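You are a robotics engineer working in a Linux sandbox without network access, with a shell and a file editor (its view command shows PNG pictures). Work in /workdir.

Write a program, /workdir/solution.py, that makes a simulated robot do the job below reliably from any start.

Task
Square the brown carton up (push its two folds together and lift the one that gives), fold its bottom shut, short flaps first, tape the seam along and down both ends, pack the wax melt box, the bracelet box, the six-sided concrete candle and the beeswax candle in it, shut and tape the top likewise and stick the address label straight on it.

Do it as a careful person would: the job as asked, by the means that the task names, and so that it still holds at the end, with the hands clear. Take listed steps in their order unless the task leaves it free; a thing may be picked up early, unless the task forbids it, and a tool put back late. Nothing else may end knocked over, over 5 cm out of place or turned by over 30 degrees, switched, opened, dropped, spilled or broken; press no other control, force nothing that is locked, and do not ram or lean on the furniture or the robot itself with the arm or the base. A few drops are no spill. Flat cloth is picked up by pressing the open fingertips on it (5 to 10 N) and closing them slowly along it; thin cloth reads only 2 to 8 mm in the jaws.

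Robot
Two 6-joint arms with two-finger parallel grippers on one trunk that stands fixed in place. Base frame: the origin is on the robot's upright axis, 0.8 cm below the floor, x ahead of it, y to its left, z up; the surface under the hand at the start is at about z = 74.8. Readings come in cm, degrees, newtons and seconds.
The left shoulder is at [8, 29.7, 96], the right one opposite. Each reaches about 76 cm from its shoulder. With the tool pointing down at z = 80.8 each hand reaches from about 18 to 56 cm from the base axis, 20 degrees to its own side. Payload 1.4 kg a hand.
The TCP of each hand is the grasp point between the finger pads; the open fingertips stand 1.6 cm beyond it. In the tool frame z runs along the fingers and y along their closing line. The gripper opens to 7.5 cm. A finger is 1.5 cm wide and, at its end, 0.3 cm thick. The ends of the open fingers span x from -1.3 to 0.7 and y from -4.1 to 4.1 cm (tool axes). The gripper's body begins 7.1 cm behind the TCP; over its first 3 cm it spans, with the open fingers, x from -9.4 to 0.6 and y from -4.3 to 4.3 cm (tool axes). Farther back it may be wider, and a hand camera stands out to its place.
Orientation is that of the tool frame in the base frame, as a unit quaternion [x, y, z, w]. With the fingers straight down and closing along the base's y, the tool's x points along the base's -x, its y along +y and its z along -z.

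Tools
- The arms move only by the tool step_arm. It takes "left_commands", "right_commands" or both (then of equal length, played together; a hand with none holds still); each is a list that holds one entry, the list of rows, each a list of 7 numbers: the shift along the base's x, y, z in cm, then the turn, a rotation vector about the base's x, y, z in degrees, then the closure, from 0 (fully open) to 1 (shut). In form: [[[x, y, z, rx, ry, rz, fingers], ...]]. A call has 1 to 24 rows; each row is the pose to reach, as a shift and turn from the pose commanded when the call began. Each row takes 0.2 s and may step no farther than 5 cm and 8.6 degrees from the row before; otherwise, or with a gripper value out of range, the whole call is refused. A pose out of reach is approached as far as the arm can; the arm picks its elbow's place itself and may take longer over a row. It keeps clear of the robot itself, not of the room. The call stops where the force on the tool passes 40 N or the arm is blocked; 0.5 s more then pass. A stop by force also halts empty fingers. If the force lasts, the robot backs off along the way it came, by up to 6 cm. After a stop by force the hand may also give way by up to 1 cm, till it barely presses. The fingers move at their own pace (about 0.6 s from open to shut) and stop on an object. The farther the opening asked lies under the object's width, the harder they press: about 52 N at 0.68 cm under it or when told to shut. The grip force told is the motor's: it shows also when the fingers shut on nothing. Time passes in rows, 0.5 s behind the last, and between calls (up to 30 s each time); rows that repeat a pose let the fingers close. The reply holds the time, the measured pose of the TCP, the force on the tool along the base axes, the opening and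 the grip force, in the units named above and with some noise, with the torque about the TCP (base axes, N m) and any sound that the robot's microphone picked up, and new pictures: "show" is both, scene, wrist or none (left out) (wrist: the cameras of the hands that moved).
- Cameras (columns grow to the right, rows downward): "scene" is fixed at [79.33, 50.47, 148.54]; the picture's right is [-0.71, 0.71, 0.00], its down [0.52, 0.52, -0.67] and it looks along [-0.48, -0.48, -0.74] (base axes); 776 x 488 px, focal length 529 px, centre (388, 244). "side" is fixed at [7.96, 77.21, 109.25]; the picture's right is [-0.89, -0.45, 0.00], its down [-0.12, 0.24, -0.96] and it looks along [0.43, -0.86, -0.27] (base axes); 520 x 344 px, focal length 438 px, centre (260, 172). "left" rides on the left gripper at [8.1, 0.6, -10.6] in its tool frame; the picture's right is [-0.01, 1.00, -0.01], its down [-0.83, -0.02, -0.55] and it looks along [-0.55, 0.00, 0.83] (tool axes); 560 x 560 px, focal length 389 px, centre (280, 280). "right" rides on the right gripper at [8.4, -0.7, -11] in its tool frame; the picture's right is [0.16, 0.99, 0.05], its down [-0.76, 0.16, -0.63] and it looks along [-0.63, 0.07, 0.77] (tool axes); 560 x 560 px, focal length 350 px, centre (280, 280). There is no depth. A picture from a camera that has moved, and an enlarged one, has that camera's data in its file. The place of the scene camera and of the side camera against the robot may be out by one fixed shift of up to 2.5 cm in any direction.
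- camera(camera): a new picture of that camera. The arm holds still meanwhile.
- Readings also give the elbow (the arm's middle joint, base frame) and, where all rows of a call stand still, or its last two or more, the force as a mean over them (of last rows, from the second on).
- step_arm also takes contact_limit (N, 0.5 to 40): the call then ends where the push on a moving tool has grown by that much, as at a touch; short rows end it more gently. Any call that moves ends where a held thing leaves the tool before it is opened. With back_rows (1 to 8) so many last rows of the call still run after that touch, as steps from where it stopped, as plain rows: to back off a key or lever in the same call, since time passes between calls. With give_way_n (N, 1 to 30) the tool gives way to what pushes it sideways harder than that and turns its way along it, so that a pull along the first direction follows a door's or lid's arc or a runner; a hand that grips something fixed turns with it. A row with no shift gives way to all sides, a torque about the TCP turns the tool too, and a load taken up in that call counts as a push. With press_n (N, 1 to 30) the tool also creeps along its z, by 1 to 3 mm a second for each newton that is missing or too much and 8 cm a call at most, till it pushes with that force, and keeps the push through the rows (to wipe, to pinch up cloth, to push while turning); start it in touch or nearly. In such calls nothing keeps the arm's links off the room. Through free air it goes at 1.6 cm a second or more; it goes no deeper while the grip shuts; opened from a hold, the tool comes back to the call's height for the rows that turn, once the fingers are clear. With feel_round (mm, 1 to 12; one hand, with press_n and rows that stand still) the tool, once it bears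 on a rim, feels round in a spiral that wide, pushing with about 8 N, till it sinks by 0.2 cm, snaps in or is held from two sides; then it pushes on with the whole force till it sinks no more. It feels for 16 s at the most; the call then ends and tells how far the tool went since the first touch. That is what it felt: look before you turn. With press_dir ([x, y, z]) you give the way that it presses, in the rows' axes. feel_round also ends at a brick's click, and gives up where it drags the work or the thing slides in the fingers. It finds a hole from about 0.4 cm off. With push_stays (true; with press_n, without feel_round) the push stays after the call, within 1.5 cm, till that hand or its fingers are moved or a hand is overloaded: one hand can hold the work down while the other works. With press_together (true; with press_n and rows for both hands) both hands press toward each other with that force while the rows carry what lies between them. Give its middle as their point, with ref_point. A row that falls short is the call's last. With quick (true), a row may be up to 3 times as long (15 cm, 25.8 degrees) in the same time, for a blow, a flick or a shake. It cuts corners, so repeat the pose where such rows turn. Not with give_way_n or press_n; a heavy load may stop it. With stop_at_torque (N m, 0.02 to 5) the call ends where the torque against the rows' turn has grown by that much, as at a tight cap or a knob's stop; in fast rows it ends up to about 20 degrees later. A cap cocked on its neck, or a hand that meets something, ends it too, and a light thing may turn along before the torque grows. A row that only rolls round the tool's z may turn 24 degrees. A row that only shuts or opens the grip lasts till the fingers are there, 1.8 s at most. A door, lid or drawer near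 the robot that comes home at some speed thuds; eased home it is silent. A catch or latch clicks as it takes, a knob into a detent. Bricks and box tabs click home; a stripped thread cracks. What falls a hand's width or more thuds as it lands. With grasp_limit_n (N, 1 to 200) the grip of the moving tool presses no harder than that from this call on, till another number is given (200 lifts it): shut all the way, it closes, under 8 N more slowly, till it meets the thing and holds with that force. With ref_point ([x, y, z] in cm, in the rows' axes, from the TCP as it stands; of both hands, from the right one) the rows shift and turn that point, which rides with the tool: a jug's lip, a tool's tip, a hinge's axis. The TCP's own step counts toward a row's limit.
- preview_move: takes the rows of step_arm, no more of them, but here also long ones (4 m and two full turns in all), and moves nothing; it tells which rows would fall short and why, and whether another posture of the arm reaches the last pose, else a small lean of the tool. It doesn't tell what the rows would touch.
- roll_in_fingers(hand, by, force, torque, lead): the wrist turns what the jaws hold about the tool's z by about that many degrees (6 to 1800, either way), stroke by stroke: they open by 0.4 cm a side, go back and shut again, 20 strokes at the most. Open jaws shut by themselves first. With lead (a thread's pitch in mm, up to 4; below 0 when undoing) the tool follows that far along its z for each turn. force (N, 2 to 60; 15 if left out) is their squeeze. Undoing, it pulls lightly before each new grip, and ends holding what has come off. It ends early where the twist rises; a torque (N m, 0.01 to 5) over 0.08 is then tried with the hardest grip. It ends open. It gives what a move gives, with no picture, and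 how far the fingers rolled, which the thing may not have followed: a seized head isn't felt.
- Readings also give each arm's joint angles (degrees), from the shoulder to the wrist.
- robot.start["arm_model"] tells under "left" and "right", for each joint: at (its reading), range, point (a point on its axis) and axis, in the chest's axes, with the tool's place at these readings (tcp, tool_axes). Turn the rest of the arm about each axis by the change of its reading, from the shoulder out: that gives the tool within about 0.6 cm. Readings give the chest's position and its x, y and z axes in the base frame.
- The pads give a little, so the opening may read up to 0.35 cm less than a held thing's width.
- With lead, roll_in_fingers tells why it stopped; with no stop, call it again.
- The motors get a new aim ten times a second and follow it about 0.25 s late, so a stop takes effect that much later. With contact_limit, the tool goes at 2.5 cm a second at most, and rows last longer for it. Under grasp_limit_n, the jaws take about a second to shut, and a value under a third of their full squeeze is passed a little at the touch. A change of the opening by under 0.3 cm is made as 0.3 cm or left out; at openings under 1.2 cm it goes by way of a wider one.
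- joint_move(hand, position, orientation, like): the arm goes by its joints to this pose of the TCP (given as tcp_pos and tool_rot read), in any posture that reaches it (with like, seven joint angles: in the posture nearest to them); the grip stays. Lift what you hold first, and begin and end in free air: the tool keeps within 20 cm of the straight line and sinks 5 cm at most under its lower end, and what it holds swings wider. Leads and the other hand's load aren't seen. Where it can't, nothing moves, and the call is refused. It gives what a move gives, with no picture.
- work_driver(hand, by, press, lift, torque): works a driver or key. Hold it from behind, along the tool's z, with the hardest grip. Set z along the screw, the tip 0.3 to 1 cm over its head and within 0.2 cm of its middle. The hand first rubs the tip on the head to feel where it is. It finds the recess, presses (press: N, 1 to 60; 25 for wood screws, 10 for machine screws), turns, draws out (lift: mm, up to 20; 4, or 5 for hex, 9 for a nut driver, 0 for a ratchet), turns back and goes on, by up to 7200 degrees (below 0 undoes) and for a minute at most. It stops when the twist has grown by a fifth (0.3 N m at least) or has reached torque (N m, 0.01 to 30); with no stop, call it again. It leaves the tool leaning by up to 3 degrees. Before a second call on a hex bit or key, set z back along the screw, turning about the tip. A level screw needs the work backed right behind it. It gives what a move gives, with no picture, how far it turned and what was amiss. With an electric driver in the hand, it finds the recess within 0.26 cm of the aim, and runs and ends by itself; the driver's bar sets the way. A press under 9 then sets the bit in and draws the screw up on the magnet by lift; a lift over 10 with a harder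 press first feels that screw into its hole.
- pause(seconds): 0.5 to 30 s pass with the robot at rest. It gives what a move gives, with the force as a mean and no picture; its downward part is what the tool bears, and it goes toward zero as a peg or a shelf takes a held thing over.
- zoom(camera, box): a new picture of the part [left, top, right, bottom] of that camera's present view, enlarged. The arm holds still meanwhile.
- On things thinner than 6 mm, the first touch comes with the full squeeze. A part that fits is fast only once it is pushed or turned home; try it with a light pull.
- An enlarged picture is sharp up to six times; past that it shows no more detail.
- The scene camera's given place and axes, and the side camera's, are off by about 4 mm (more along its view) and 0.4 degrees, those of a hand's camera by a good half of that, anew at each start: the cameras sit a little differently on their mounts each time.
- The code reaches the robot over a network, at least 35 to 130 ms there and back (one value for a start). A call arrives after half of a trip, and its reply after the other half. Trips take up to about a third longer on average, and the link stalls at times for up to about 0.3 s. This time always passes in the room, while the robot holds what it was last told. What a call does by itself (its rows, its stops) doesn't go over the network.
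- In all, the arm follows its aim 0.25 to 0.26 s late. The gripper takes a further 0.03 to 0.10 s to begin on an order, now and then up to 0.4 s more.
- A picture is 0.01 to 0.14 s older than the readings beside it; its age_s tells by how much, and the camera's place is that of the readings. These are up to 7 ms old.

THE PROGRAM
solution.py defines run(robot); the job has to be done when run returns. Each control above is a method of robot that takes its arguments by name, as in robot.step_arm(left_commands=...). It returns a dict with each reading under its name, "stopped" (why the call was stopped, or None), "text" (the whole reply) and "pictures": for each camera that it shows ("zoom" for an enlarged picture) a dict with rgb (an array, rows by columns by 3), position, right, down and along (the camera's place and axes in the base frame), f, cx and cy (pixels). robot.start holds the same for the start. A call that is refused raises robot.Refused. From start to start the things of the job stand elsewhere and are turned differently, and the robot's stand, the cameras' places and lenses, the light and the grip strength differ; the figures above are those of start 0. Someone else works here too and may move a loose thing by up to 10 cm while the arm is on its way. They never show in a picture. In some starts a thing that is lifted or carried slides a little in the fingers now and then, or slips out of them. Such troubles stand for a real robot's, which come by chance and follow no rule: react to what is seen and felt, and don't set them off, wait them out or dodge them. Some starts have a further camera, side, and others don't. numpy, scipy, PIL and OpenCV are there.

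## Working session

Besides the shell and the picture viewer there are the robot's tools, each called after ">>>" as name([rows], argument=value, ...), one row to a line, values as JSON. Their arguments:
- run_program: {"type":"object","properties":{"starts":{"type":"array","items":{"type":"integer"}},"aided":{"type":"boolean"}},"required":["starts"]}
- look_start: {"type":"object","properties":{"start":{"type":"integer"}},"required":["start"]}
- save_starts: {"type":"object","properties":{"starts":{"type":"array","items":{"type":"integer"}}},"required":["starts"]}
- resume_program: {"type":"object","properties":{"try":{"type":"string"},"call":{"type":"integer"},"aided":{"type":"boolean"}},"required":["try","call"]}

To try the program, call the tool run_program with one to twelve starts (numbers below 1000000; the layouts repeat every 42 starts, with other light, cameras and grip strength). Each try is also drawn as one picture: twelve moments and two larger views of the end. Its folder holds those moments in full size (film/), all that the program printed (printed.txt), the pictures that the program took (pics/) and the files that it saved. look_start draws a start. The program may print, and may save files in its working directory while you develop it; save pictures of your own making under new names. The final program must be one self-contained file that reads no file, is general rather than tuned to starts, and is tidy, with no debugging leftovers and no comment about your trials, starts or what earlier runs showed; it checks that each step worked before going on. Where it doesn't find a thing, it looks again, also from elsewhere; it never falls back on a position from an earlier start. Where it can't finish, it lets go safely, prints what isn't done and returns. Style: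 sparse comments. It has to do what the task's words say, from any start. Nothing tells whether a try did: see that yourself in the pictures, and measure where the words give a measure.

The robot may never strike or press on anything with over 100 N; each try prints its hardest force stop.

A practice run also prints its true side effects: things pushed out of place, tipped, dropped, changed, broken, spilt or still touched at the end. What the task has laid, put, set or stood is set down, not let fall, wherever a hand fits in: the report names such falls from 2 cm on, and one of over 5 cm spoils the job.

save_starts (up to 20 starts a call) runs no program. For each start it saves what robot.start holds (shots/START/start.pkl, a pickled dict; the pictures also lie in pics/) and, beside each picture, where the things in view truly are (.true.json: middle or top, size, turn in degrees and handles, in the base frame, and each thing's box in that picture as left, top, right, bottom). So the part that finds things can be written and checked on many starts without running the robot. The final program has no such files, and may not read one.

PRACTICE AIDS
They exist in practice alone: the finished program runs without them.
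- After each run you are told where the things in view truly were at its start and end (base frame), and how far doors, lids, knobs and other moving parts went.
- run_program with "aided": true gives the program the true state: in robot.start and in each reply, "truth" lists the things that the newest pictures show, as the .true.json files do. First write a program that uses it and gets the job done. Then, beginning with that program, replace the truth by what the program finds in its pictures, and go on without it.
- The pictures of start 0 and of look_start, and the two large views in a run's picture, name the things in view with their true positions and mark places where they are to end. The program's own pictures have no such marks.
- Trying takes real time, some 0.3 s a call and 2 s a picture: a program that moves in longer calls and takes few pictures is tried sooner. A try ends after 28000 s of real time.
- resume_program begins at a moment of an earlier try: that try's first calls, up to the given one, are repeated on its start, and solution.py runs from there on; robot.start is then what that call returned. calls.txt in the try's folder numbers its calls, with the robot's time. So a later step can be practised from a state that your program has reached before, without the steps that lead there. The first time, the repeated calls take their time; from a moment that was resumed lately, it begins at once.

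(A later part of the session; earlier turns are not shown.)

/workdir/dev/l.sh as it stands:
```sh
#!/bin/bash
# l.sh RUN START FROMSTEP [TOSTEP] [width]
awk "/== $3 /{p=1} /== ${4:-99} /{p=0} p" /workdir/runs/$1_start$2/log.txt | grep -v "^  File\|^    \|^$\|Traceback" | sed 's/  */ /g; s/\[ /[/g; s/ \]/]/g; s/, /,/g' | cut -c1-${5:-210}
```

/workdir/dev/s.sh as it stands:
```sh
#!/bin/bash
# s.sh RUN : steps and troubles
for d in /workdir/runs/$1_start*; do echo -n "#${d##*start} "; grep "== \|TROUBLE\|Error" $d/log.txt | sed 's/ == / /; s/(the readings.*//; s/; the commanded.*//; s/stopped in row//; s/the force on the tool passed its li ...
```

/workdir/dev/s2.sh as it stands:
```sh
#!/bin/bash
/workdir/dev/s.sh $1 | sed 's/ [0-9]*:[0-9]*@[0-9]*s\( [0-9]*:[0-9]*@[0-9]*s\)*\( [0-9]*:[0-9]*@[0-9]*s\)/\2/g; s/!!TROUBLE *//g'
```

```bash
cd /workdir && dev/s2.sh 090 && dev/l.sh 090 135 9 11 | cut -c1-260 | head -120
```

```text
#126 10:289@645s [375 776s 5 (left hand): the held thing left the tool] 17:602@1228s [611 1240s 6 (right hand): the held thing left the tool] 
#127 2:88@153s [112 204s 24 (right hand):  40 N ] 17:597@1251s 
#128 17:619@1269s 
#129 17:692@1368s 
#130 7:244@523s [283 601s the tape did not run off in one piece] 14:574@1202s [613 1277s the tape did not run off in one piece] 17:722@1512s 
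#131 1:42@92s [65 122s 6 (left hand): the held thing left the tool] 10:352@730s [362 748s 6 (left hand): the held thing left the tool] 17:645@1285s 
#132 10:327@671s [337 688s 6 (left hand): the held thing left the tool] [386 766s 7 (left hand): the held thing left the tool] 17:636@1257s 
#133 5:192@362s [231 452s the long flaps are not shut] 17:629@1243s 
#134 17:588@1250s 
#135 10:326@663s [351 708s the carton is not standing as it should] [356 719s the carton is not standing as it should] [361 730s the carton is not standing as it should] [366 742s the carton is not standing as it should] [371 754s the carton is not standing as it should] [376 766s the carton is not standing as it should] 
#136 17:611@1209s 
#137 7:251@544s [290 624s the tape did not run off in one piece] 17:719@1509s 
295 603s == 9 open_top
296 604s look:850 L[38.4 13.1 95.5] F[-6 -3 1] w0.00 m21 C[41.7,7.6,80.2] y4 t90 w89/91 B92,-,90,- T1,-0,1,5 
298 606s look:850 R[36.6 -11.7 98.2] F[0 -1 -3] w0.00 m21 C[41.7,7.6,80.2] y4 t90 w89/91 B92,-,90,- T1,-0,1,5 
300 606s watch 0.62 [42.3 -0.1 74.7 4. 90.9 0.2 1.5 4.9 -0. 90.] ERR[-0. -0. 0.2] 0 C[41.7,7.6,80.2] y4 t90 w89/91 B92,-,90,- T1,-0,1,5
300 606s site [41. 11. 74.75 70.] flaw 0.4 cost 1.7 [48. 12. 44. 19. 11. 40. 7.] [40. 9. 49. 39. 28.]
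301 611s stand_by:797 L[27.8 42.6 101.2] F[-1 2 -4] w0.00 m22 C[41.7,7.6,80.2] y4 t90 w89/91 B92,-,-,90 T1,-0,1,5 
302 615s carry:1751 R[41. -7.2 95.1] F[-1 -3 -2] w5.04 m33 C[41.7,7.6,80.2] y4 t90 w89/91 B92,-,-,90 T1,-0,1,5 
303 616s carry:1752 R[43.7 -7.5 89.5] F[-1 1 3] w5.04 m43 C[41.7,7.6,80.2] y4 t90 w89/91 B92,-,-,90 T1,-0,1,5 
304 619s take:1201 R[43.7 -7.4 89.3] F[-5 -4 0] w0.29 m43 C[41.7,7.6,80.2] y4 t90 w89/91 B92,-,-,90 T1,-0,1,5 
306 625s carry:1755 R[48.5 9.3 89.9] F[-5 -4 -1] w0.29 m43 C[34.4,13.7,80.2] y69 t88 w89/91 B92,-,-,90 T1,-0,1,4 
307 626s carry:1757 R[48.6 9.2 89.9] F[-3 -1 -2] w0.29 m44 C[34.4,13.7,80.2] y69 t88 w89/91 B92,-,-,90 T1,-0,1,4 
308 627s release:1212 R[48.6 9.2 89.9] F[2 2 -1] w3.98 m44 C[34.5,13.7,80.2] y69 t90 w89/91 B92,-,-,90 T1,-0,1,4 
309 629s carry:1759 R[47.4 7. 95.6] F[0 1 -4] w3.98 m42 C[34.5,13.7,80.2] y69 t90 w89/91 B92,-,-,90 T1,-0,1,4 
310 631s look:850 L[32. 18.6 98.6] F[-3 0 -2] w0.00 m23 C[34.5,13.7,80.2] y69 t90 w89/91 B92,-,-,90 T1,-0,1,4 
312 633s look:850 R[37.1 2. 100.4] F[2 2 -1] w3.98 m30 C[34.5,13.7,80.2] y69 t90 w89/91 B92,-,90,- T1,-0,1,4 
314 633s watch 0.62 [41.8 11. 74.7 69.2 90.8 1.2 1.3 3.9 0.1 90.] ERR[0. -0.1 0.2] 0 C[34.5,13.7,80.2] y69 t90 w89/91 B92,-,90,- T1,-0,1,4
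315 636s open_top:2129 L[43.1 19.4 95.2] F[-7 2 -2] w0.00 m25 C[34.5,13.7,80.2] y69 t90 w89/91 B-,91,90,- T1,-0,1,4 
316 640s open_top:2129 R[36.8 3.9 95.1] F[-7 -7 -4] w0.00 m6 C[34.5,13.7,80.2] y69 t90 w89/91 B92,91,-,- T1,-0,1,4 
318 648s open_top:2130 L[44.9 25.4 83.9] F[0 2 6] w0.00 m34 R[34.8 -1.7 84.1] F[-1 -1 6] w0.00 m18 C[34.4,13.5,80.2] y69 t90 w89/- B91,91,90,- T-114,-108,1,4 
320 657s open_top:2132 L[44.9 24.3 94.5] F[0 1 -2] w0.00 m24 R[35.4 -0.7 94.9] F[-4 -6 -3] w0.00 m15 C[34.6,13.7,80.2] y69 t90 w89/91 B91,91,-,- T-67,-64,1,4 
321 658s look:850 L[36.3 20. 100.4] F[6 -1 3] w0.00 m13 C[34.6,13.7,80.2] y69 t90 w89/91 B91,-,90,- T-67,-64,1,4 
323 660s look:850 R[31.8 5.6 101.4] F[1 1 -2] w0.00 m17 C[34.6,13.7,80.2] y69 t90 w89/91 B-,91,90,- T-67,-64,1,4 
325 660s watch 0.66 [41.9 11. 74.7 69.2 90.8 1. -67.7 4.7 -62.6 90.] ERR[0.1 -0.1 0.2] 0 C[34.6,13.7,80.2] y69 t90 w89/91 B-,91,90,- T-67,-64,1,4
326 663s == 10 pack
327 665s stand_by:797 L[27.6 42.4 101.] F[4 2 4] w0.00 m14 C[34.6,13.7,80.2] y69 t90 w89/91 B91,-,90,- T-67,-64,1,4 
328 668s crease_long_flap:1768 R[47.8 6.6 95.6] F[-7 -4 -1] w4.99 m25 C[34.6,13.7,80.2] y69 t90 w89/91 B91,-,-,90 T-67,-64,1,4 
329 670s crease_long_flap:1769 R[48.9 9.2 89.7] F[-3 -2 1] w4.99 m41 C[34.6,13.7,80.2] y69 t90 w89/91 B91,-,-,90 T-67,-64,1,4 
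330 672s crease_long_flap:1770 R[49.1 9.2 89.5] F[2 1 1] w0.29 m41 C[34.7,13.7,80.2] y69 t90 w89/91 B91,-,-,90 T-67,-64,1,5 
331 677s crease_long_flap:1773 R[49.3 9.6 89.4] F[10 7 2] w0.29 m9 C[32.7,14.1,84.2] y71 t104 w89/91 B90,-,-,90 T-67,-64,1,5 
332 678s crease_long_flap:1774 R[49.6 9.1 89.1] F[-1 -1 -1] w3.98 m27 C[35.8,16.2,80.2] y57 t90 w89/91 B-,90,-,90 T-66,-63,1,4 
333 680s crease_long_flap:1775 R[49.3 5.9 94.9] F[-1 0 -3] w3.98 m25 C[35.8,16.2,80.2] y57 t90 w89/91 B90,-,-,90 T-66,-63,1,4 
334 682s look:850 L[33.7 20. 100.3] F[-5 0 -4] w0.00 m19 C[35.8,16.2,80.2] y57 t90 w89/91 B90,-,-,90 T-66,-63,1,4 
336 684s look:850 R[38.5 3.7 98.5] F[-4 -5 -4] w3.98 m11 C[35.8,16.2,80.2] y57 t90 w89/91 B90,-,-,90 T-66,-63,1,4 
338 684s watch 0.65 [42.3 12. 74.7 57.2 90.6 1.2 -67.1 3.7 -61.9 90.] ERR[-0. -0.1 0.2] 0 C[35.8,16.2,80.2] y57 t90 w89/91 B90,-,-,90 T-66,-63,1,4
339 688s stand_by:797 L[27.7 42.3 101.2] F[3 1 4] w0.00 m20 C[35.8,16.2,80.2] y57 t90 w89/91 B90,-,90,90 T-66,-63,1,4 
340 690s crease_long_flap:1768 R[47.3 6.4 95.1] F[7 7 2] w4.99 m21 C[35.8,16.2,80.2] y57 t90 w89/91 B90,-,-,90 T-66,-63,1,4 
341 691s crease_long_flap:1769 R[49. 8.4 89.5] F[-7 -7 -1] w4.99 m45 C[35.8,16.2,80.2] y57 t90 w89/91 B90,-,-,90 T-66,-63,1,4 
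342 694s crease_long_flap:1770 R[49.2 8.7 89.7] F[4 4 5] w0.29 m45 C[36.0,16.1,80.2] y57 t90 w89/91 B90,-,-,90 T-66,-63,1,4 
344 701s crease_long_flap:1773 R[49.8 8.3 89.1] F[10 6 2] w0.29 m15 C[34.3,16.6,85.5] y58 t111 w89/91 B90,-,-,90 T-66,-63,1,5 
345 702s crease_long_flap:1774 R[50.2 8.3 89.4] F[-7 -4 -2] w3.98 m33 C[34.1,16.7,84.5] y58 t107 w89/91 B-,90,-,90 T-66,-63,1,4 
346 703s crease_long_flap:1775 R[49.4 5. 94.6] F[0 0 -3] w3.98 m33 C[34.1,16.7,84.5] y58 t107 w89/91 B90,-,-,90 T-66,-63,1,4 
347 705s look:850 L[32.9 19.4 99.9] F[-2 0 -3] w0.00 m22 C[34.1,16.7,84.5] y58 t107 w89/91 B90,-,-,90 T-66,-63,1,4 
349 708s look:850 R[39.3 3.4 97.4] F[-3 -2 -1] w3.98 m20 C[34.1,16.7,84.5] y58 t107 w89/91 B90,-,90,- T-66,-63,1,4 
351 708s watch 0.29 [41.8 13.2 74.7 58.2 80.8 -0.5 74. -13.5 -57. 90.] ERR[1.8 1.5 -4.1] 0 C[34.1,16.7,84.5] y58 t107 w89/91 B90,-,90,- T-66,-63,1,4
351 708s watch 0.28 [41.4 12.4 74.7 58.3 88.5 0.2 57.7 -13.3 99.3 90.] ERR[0.8 -0.1 -4.1] 0 C[34.1,16.7,84.5] y58 t107 w89/91 B90,-,90,- T-66,-63,1,4
351 708s watch 0.29 [41.7 13.2 74.7 58.2 80.6 0.1 79.3 -13.3 -57.3 90.] ERR[1.9 1.5 -4.1] 0 C[34.1,16.7,84.5] y58 t107 w89/91 B90,-,90,- T-66,-63,1,4
351 708s !!TROUBLE the carton is not standing as it should
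352 718s look:850 L[35.2 18.3 98.6] F[-5 1 -3] w0.00 m24 C[34.1,16.7,84.5] y58 t107 w89/91 B90,-,90,- T-66,-63,1,4 
354 719s look:850 R[36.8 -0.5 100.] F[6 5 3] w3.98 m21 C[34.1,16.7,84.5] y58 t107 w89/- B90,90,90,- T-66,-63,1,4 
356 719s watch 0.27 [41.7 12.6 74.7 58.1 86.9 4.1 77.9 -13. 104.7 90.] ERR[1.3 0.3 -4.1] 0 C[34.1,16.7,84.5] y58 t107 w89/- B90,90,90,- T-66,-63,1,4
356 719s watch 0.27 [41.3 12.5 74.7 58.3 87.8 5.5 73.8 -13.4 102.7 90.] ERR[0.8 0.1 -4.1] 0 C[34.1,16.7,84.5] y58 t107 w89/- B90,90,90,- T-66,-63,1,4
356 719s watch 0.28 [41.6 12.9 74.7 58.3 85.4 4.6 76.4 -13.6 104.8 90.] ERR[1.3 0.7 -4.1] 0 C[34.1,16.7,84.5] y58 t107 w89/- B90,90,90,- T-66,-63,1,4
356 719s !!TROUBLE the carton is not standing as it should
357 729s look:850 L[37.9 21.1 98.6] F[-6 1 -4] w0.00 m17 C[34.1,16.7,84.5] y58 t107 w89/91 B-,90,90,- T-66,-63,1,4 
359 730s look:850 R[36. 4.6 99.8] F[-7 -7 -5] w3.98 m14 C[34.1,16.7,84.5] y58 t107 w89/- B90,90,90,- T-66,-63,1,4 
361 730s watch 0.28 [41.5 12.2 74.7 57.5 90.3 20.5 52. -11.9 99.1 90.] ERR[0.9 -0.4 -4.1] -1 C[34.1,16.7,84.5] y58 t107 w89/- B90,90,90,- T-66,-63,1,4
361 730s watch 0.27 [41.1 12.5 74.7 58.1 90. 12.2 -46.4 -14.1 101.9 90.] ERR[0.5 -0.1 -4.1] 0 C[34.1,16.7,84.5] y58 t107 w89/- B90,90,90,- T-66,-63,1,4
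361 730s watch 0.29 [41.3 12.9 74.7 57.9 91.7 22.4 69. -13.6 106.8 90.] ERR[0.6 0.1 -4.1] -0 C[34.1,16.7,84.5] y58 t107 w89/- B90,90,90,- T-66,-63,1,4
361 730s !!TROUBLE the carton is not standing as it should
362 740s look:850 L[35.6 22.3 97.7] F[5 2 2] w0.00 m20 C[34.1,16.7,84.5] y58 t107 w89/- B90,90,90,- T-66,-63,1,4 
364 742s look:850 R[31.9 5.9 100.] F[5 7 4] w3.98 m15 C[34.1,16.7,84.5] y58 t107 w89/- B90,90,90,- T-66,-63,1,4 
366 742s watch 0.25 [41.6 12.5 74.7 57.9 89.9 -0. -66.9 -13. 98.2 90.] ERR[1. -0.1 -4.1] -0 C[34.1,16.7,84.5] y58 t107 w89/- B90,90,90,- T-66,-63,1,4
366 742s watch 0.25 [41.6 12.5 74.7 57.9 89.9 -0. -67.2 -13. 97. 90.] ERR[1. -0.1 -4.1] -0 C[34.1,16.7,84.5] y58 t107 w89/- B90,90,90,- T-66,-63,1,4
366 742s watch 0.23 [43.2 12.2 74.7 63.9 88.5 11.8 -71.3 -18.8 103.5 90.] ERR[2.3 -1. -4.1] 6 C[34.1,16.7,84.5] y58 t107 w89/- B90,90,90,- T-66,-63,1,4
366 742s !!TROUBLE the carton is not standing as it should
367 753s look:850 L[38.6 22.1 101.3] F[-6 0 -4] w0.00 m10 C[34.1,16.7,84.5] y58 t107 w89/- B90,90,90,- T-66,-63,1,4 
369 754s look:850 R[33.1 8.9 98.7] F[-5 -9 -4] w3.98 m22 C[34.1,16.7,84.5] y58 t107 w89/91 B90,-,90,- T-66,-63,1,4 
371 754s watch 0.27 [41.2 12.4 74.7 59. 89. 20.5 -65.1 -12.8 101.4 90.] ERR[0.6 -0.2 -4.1] 1 C[34.1,16.7,84.5] y58 t107 w89/91 B90,-,90,- T-66,-63,1,4
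371 754s watch 0.23 [40.3 13.5 74.7 60.2 85. 3.1 -71.1 -24. -73.9 90.] ERR[-0.1 1.1 -4.1] 2 C[34.1,16.7,84.5] y58 t107 w89/91 B90,-,90,- T-66,-63,1,4
371 754s watch 0.25 [28.9 -3.1 74.7 87.2 87.3 -0.3 -61.1 -25.5 -58.1 90.] ERR[2.4 -20.5 -4.1] 29 C[34.1,16.7,84.5] y58 t107 w89/91 B90,-,90,- T-66,-63,1,4
371 754s !!TROUBLE the carton is not standing as it should
372 764s look:850 L[34.6 23.7 98.6] F[5 0 2] w0.00 m15 C[34.1,16.7,84.5] y58 t107 w89/91 B90,-,90,- T-66,-63,1,4 
374 766s look:850 R[35.1 7.4 100.7] F[-8 -8 -6] w3.98 m11 C[34.1,16.7,84.5] y58 t107 w89/- B90,90,90,- T-66,-63,1,4 
376 766s watch 0.31 [41.8 12.4 74.7 57.9 88.6 46.3 86.4 -12.4 104.1 90.] ERR[1.3 -0.1 -4.1] -0 C[34.1,16.7,84.5] y58 t107 w89/- B90,90,90,- T-66,-63,1,4
376 766s watch 0.31 [41.6 12.4 74.7 58.2 87.7 54.8 83.6 -12.7 108.6 90.] ERR[1.1 -0. -4.1] 0 C[34.1,16.7,84.5] y58 t107 w89/- B90,90,90,- T-66,-63,1,4
376 766s watch 0.29 [41.7 12.4 74.7 57.7 88.4 1.7 84.8 -12.5 92.6 90.] ERR[1.2 -0. -4.1] -0 C[34.1,16.7,84.5] y58 t107 w89/- B90,90,90,- T-66,-63,1,4
376 766s !!TROUBLE the carton is not standing as it should
<run_path>.Failed: the carton is not standing as it should
377 777s stand_by:797 L[27.8 42.7 101.] F[1 1 -2] w0.00 m22 C[34.1,16.7,84.5] y58 t107 w89/91 B90,-,90,- T-66,-63,1,4 
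378 782s stand_by:797 R[14.6 -53.2 101.] F[3 -2 3] w3.98 m12 C[34.1,16.7,84.5] y58 t107 w-/- B90,90,90,90 T-,-63,1,4 
```

```bash
cd /workdir && ls runs/090_start135 | head; wc -l src/*.py; cat src/i_pack.py
```

```text
calls.txt
ck_10_326_662.60_35.95.pkl
ck_1_40_82.40_27.29.pkl
ck_2_85_149.30_27.80.pkl
ck_3_145_278.70_39.74.pkl
ck_4_157_308.90_27.34.pkl
ck_5_174_344.10_31.66.pkl
ck_6_215_439.10_48.52.pkl
ck_7_228_459.10_48.53.pkl
ck_8_274_545.90_41.04.pkl
   148 src/a_geo.py
   268 src/b_vis.py
   102 src/c_models.py
   334 src/d_rig.py
   272 src/e_survey.py
   263 src/f_goods.py
   469 src/g_carton.py
   214 src/h_tape.py
   257 src/i_pack.py
   103 src/y_run.py
  2430 total


# ---------------------------------------------------------------- packing and labelling

FLOOR, OVER_FLAPS = 2 * BOARD, TALL + FLAP + 2
SPREAD_FLAP = ((12, 0, 5.5), (0, 0, 5.5), (-20, 2, 5.5), (-45, 4, 5.3), (-70, 5, 5), (-95, 6, 4.5), (-110, 7, 4.3))
LABEL_SPOT = vec(-1, -3.1, 0)
LABEL_IN_JAWS = .01


def canted(good, grasp, rotvec):
    """The grasp as it sets the good down on one edge, which keeps the wrist off the long flaps."""
    S = turn(rotvec)
    return grasp._replace(point=dot(S, grasp.point[..., None, :]) + good.width / 2 * sin(norm(rotvec, axis=-1))[..., None] * Z,
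                          R=S @ grasp.R)


def pinch_label(azimuth, dip, flip):
    """Level jaws on the free end of the label, at the corner that they come from."""
    z = toward(azimuth) * cos(dip)[..., None] - np.multiply.outer(sin(dip), Z)
    point = -5.6 * X - np.multiply.outer(np.clip(azimuth / 13, -2.6, 2.6), Y)
    return Aim(point, frame(z, np.multiply.outer(flip, Z)), by=ZERO)


def lay_label(azimuth, flip, top, height):
    """The label's far end comes to the carton first, and both its sides are level."""
    level = pinch_label(azimuth, 0 * azimuth, flip)
    return level._replace(point=level.point + LABEL_SPOT + np.multiply.outer(top + height, Z),
                          R=turn(np.multiply.outer(6.5 * height, Y)) @ level.R)


def press_label(top, R, x, z, down=0.):
    return Aim(LABEL_SPOT + vec(x, 0, top + z), R, 1, -down * Z)


class Packer(Taper):
    def packing_site(self):
        sites = self.sites(range(36, 52), range(-4, 13), range(40, 86, 5))
        aims = {arm: [push_short_flap(arm.side, TALL, *stage) for stage in ((-110, 0, 4.3, -1), (-85, 0, 9.5), (100, 0, 4.3))]
                for arm in self.rig.arms}
        aims[self.right] += [pinch_right_flap(TALL), above(pinch_right_flap(TALL), 5)]
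        aims[self.left] += [Aim(vec(5 * end, 0, z), leaning(-12, 90 + 90 * end, 90 + 90 * end)) for end in (-1, 1) for z in (2, 19)]
        cost = norm((sites - vec(44, 2, self.level, 45)) / vec(10, 10, 1, 30), axis=1)
        flared = seen_from_base(sites[:, None], Aim(FOOTPRINT * (1.7, 1, 0), np.eye(3))).point
        cost += sum(lack(norm(flared - good.x[:3], axis=-1).min(1), 7) for good in self.goods) / 3
        return self.choose_site(sites, cost, FOOTPRINT, aims)

    def open_top(self):
        """Bends the short flaps outward, which leaves room for the hand."""
        carton, arms = self.carton, self.rig.arms
        self.watch(*arms)
        self.carry(self.packing_site())

        def both(*stages):
            return {arm: [push_short_flap(arm.side, TALL, *stage, -1) for stage in stages] for arm in arms}

        for _ in range(3):
            for arm, (aim,) in both((9, 0, 10)).items():
                self.go(arm, carton.x, aim)
            self.play(carton.x, both(*SPREAD_FLAP), .7)
            self.rig.wait(6)
            self.play(carton.x, both((-80, 0, 4.5), (-40, 0, 6), (-20, 0, 10)), 1.5)
            carton.x[[NEAR_FLAP, FAR_FLAP]] = -60
            self.watch(*arms)
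            if carton.x[[NEAR_FLAP, FAR_FLAP]].max() < -45:
                return
        raise Failed('the top flaps do not stay open')

    def slot(self, good):
        """The boxes go on each other at the far end, the concrete candle to the near end, the tall one between."""
        lower, upper, concrete, _ = self.goods
        furthest = LONG / 2 - .7 - good.length / 2
        if good is lower:
            return vec(furthest, -.5, FLOOR)
        if good is upper:
            return vec(min(furthest, lower.packed[0]), lower.packed[1], FLOOR + lower.height)
        if good is concrete:
            return vec(-furthest, -1.8, FLOOR)
        return vec((concrete.packed[0] + lower.packed[0]) / 2 - 1.3, 1.5, FLOOR)

    def plan_packing(self, good):
        """A grasp, the grasp once the good is lifted, the cant to set it down with, and its slot."""
        arm, box, tall = self.left, good.period == 180, good.height > good.length
        if good.x[5]:
            return self.restage(good)
        tilts, alongs = grid(range(-25, 16, 5), np.linspace(0, .33, 4) * good.length if box else [0])
        rolls, cants = grid(range(0, 360, good.period), (0, -10, 10) if box else [0])
        up = grasp_on(good, *np.broadcast_arrays(tilts[:, None], rolls, cants, alongs[:, None]))
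        picks = self.grasp_flaws(good, good.x, up, self.screens(good)) + abs(cants) / 20
        g, way, x, y, lean = grid(range(len(tilts)), np.add.outer((0, 180), [0] if box else (0, -10, 10)),
                                  np.linspace(-.9, .9, 7) if tall else (0, -.3), (0, -.5, .5, -1, 1),
                                  [0] if tall else (0, -6, 6, -11, 11))
        g = g.astype(int)
        k, ideal = picks.argmin(1)[g], self.slot(good)
        slots = np.c_[ideal + np.c_[x * np.sign(ideal[0]), y, 0 * x], way - rolls[k]]
        leans = lean[:, None] * toward(rolls[k])
        down = canted(good, grasp_on(good, tilts[g], rolls[k], 0, alongs[g]), leans)
        sites = self.carton.site_of(slots)
        q = postures(arm, sites, [above(down, height) for height in (0, 4, 8, 12)])
        cost = picks.min(1)[g] + abs(y) / 4 + alongs[g] / 10 + abs(tilts[g]) / 100 + abs(lean) / 25
        cost += 2 * lack(self.room_for(good, sites, dots(self.screens(good, self.carton))), 1.8) if tall else abs(x)
        best, flaw = self.rig.choose({arm: q}, cost, 1.3, opening=good.width + .6, shape=self.screens(good), alone=True)
        g, k = g[best], k[best]
        log('pack', good.name, slots[best], 'flaw %.1f pick %.1f' % (flaw, picks[g, k]), margin(q[best]).round(), self.rig.gap(arm, q[best], good.width + .6, self.screens(good), True), tilts[g], alongs[g], cants[k], lean[best], self.room_for(good, sites[best], dots(self.screens(good, self.carton))).round(1))
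        if picks[g, k] + flaw > 3 and not good.restaged or picks[g, k] > HOPELESS:
            return self.restage(good)
        return (*(grasp_on(good, tilts[g], rolls[k], cant, alongs[g]) for cant in (cants[k], 0)), leans[best], slots[best])

    def follow_carton(self):
        for good in self.goods:
            if good.packed is not None:
                good.x[:4] = self.carton.site_of(good.packed)

    def pack_one(self, good):
        carton, arm = self.carton, self.left
        _, grasp, lean, slot = self.pick(good, lambda: self.plan_packing(good))
        leaned, flaps = canted(good, grasp, lean), carton.x[5:]
        for _ in range(3):
            before = carton.x
            self.go(arm, carton.site_of(slot), above(leaned, OVER_FLAPS - slot[2]), .7)
            self.watch()
            carton.x[5:] = flaps
            if norm((carton.x - before)[:2]) < 1:
                break
        self.play(carton.site_of(slot), {arm: [above(leaned, 12.5 - slot[2])]}, 1.5)
        grasp = canted(good, self.in_hand(good, grasp), lean)
        found = fit(standing_carton, carton.x, STANDING_SPREAD, [self.rig.view(arm)], .8, slack=.3)
        log('refine', found.evidence, found.x - carton.x, miss(carton, found.x))
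        if found.evidence > .35:
            carton.x = np.r_[found.x[:5], flaps]
        self.follow_carton()
        self.lower_into_slot(good, grasp, slot)

    def lower_into_slot(self, good, grasp, slot):
        """The low goods are drawn up to the end walls, to leave room for the tall one."""
        carton, arm = self.carton, self.left
        site, hover, low = carton.site_of(slot), above(grasp, 11.5 - slot[2]), above(grasp, .25)
        self.play(site, {arm: [hover]})
        track = self.settle(arm, site, hover)
        self.play(track, {arm: [low]}, contact_limit=22)
        log('lag', (arm.point(PAD) - seen_from_base(site, low).point) @ spin(carton.x[3]))
        if self.short_of(arm, site, low) > .8:
            self.play(track, {arm: [hover]}, 1.5)
            raise Failed(f'the {good.name} does not get down to its place')
        tuck = np.r_[.5 * np.sign(slot[0]) * toward(carton.x[3]), 0] * (good.height < good.length)
        self.play(track + tuck, {arm: [low]})
        self.release(good, site + tuck, good.width + 1)
        good.packed = carton.slot_of(good.x)
        self.play(track, {arm: [hover]}, 1.5)
        close_view = self.rig.view(arm)
        self.play(track, {arm: [above(grasp, OVER_FLAPS - slot[2] - grasp.point[2])]}, 2)
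        if not self.recognise(good, [close_view, self.rig.look(arm, good.middle, 30, 75)], 3):
            raise Failed(f'the {good.name} is not where it was set down')
        good.packed = carton.slot_of(good.x)
        log('packed', good.packed, slot)

    def pack(self):
        self.clear_long_flaps(3)
        self.rig.stand_by(self.right)
        for good in self.goods:
            good.restaged &= self.rig.attempt < 2
            if good.packed is None:
                self.pack_one(good)
        self.things = [thing for thing in self.things if thing not in self.goods]

    def fold_top_short_flaps(self):
        self.watch(*self.rig.arms)
        self.clear_long_flaps()
        if not any(self.bend_short_flaps(angle, 8) > 48 for angle in (100, 106, 110)):
            raise Failed('the short flaps do not stay folded')

    def plan_label(self, top):
        """The grasp on the label, and the aim that lays it."""
        arm, carton = self.right, self.carton
        azimuth, dip, flip, height = grid(range(-50, 61, 5), (8, 12, 16, 22), (1, -1), (1.6, 2.2, 2.8, 3.4))
        grasp, lay = pinch_label(azimuth, dip, flip), lay_label(azimuth, flip, top, height)
        q = np.concatenate([postures(arm, self.feeder.x, [grasp, above(grasp, 0, 4), above(grasp, 8, 3)]),
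                            postures(arm, carton.x, [lay, above(lay, 0, 7), above(lay, 6)])], 1)
        gaps = self.rig.gap(arm, q, 1.2, carton.shape, True)
        cost = (abs(azimuth - 25) / 60 + abs(dip - 12) / 12 + abs(height - 2) / 2
                + lack(gaps[:, :3].min(1), 1.5) + lack(gaps[:, 3:].min(1), .7))
        best, flaw = self.rig.choose({arm: q}, cost, 1.5, opening=2, shape=self.obstacles(self.feeder, carton), alone=True)
        log('label', flaw, azimuth[best], dip[best], flip[best], height[best], margin(q[best]).round(), gaps[best])
        return one_of(grasp, best), one_of(lay, best)

    def plan_pressing(self, top):
        """How the left fingers get at the label while the right ones hold it."""
        tilt, azimuth, roll = grid(range(20, 66, 5), range(-140, -19, 10), range(-60, 61, 20))
        R = leaning(tilt, azimuth, azimuth + roll)
        q = postures(self.left, self.carton.x, [press_label(top, R, x, z) for x, z in ((3, 5), (0, 2), (0, 0))])
        best, flaw = self.rig.choose({self.left: q}, abs(tilt - 35) / 80 + abs(roll) / 120, 1.5, opening=0,
                                     shape=self.obstacles(self.carton))
        log('press', flaw, tilt[best], azimuth[best], roll[best], margin(q[best]).round())
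        return partial(press_label, top, R[best])

    def take_label(self, grasp):
        arm, site = self.right, self.feeder.x
        ready = above(grasp, 0, 4)._replace(grip=closure(2 + self.rig.attempt / 2))
        self.go(arm, site, ready)
        track = self.settle(arm, site, ready)
        self.play(track, {arm: [grasp]})
        self.rig.grip(arm, 1, 20)
        if arm.width < LABEL_IN_JAWS:
            self.rig.grip(arm, ready.grip)
            self.play(track, {arm: [ready]})
            raise Failed('the label is not in the fingers')
        self.play(track, {arm: [above(grasp, 2, 1)]}, .5)
        self.play(track, {arm: [above(grasp, 8, 3)]})
        arm.carry(upright([cuboid(-4, 5.7, -3.8, 3.8, 4, 8)], site))

    def label(self):
        rig, left, right = self.rig, self.left, self.right
        top = rim_height(self.carton.x) + BOARD
        if not len(right.load) or right.width < LABEL_IN_JAWS:
            right.let_go()
            self.find(right, self.feeder)
            grasp, self.laying = self.plan_label(top)
            self.take_label(grasp)
        self.watch(left)
        rig.stand_by(left)
        site, lay = self.carton.x, self.laying
        self.go(right, site, above(lay, 6), .6)
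        track = self.settle(right, site, above(lay, 6))
        self.play(track, {right: [lay]}, .6)
        right.let_go()
        press = self.plan_pressing(top)
        self.go(left, site, press(3.4, 5))
        self.play(site, {left: [press(3.4, 0), press(3.4, 0, 9)]}, .7, rest=4)
        away = unit((lay.point - press(3.4, 0).point) * (X + Y))
        self.play(track, {right: [lay._replace(grip=.85)]}, rest=4)
        self.play(track, {right: [lay._replace(point=lay.point + far * away - low * Z) for far, low in ((3.5, .7), (6.5, 0))]}, .6)
        self.play(site, {left: [press(3.4, 2), press(0, 2), press(0, 0), press(0, 0, 8)]}, .7)
        self.play(site, {left: [press(0, 2), press(-4, 2), press(-4, 0), press(-4, 0, 8), press(-4, 5)]}, .7)
        rig.stand_by(right)
        self.find_label()

    def find_label(self):
        """Where the label lies on the carton."""
        views = self.watch(*self.rig.arms)
        spot = self.carton.site_of(np.r_[LABEL_SPOT + (rim_height(self.carton.x) + BOARD) * Z, 0])
        found = best_fit(label_shape, search(label_shape, spot, 5, range(-24, 25, 8), views), (1, 1, 0, 5), views)
        log('stuck', found.evidence, (found.x[:3] - self.carton.x[:3]) @ spin(spot[3]), found.x[3] - spot[3])
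        if found.evidence < SURE:
            raise Failed('the label is not on the carton')
        return found.x

    def smooth_label(self):
        site, arm = self.find_label(), self.left
        self.rig.stand_by(self.right)
        R = self.plan_pressing(site[2] - self.level)(0, 0).R
        spots = [vec(x, y, 0) for y in (1.8, -1.8) for x in np.sign(y) * vec(4.3, 0, -4.3)]
        self.go(arm, site, Aim(spots[0] + 4 * Z, R, 1))
        self.play(site, {arm: [Aim(spot + up * Z, R, 1, -down * Z) for spot in spots
                               for up, down in ((1.5, 0), (0, 0), (0, 10), (0, 10), (0, 10), (1.5, 0))]})
        self.rig.stand_by(arm)
        if abs(site[3] - self.carton.x[3]) > 6:
            print('The label is not quite straight.')
```

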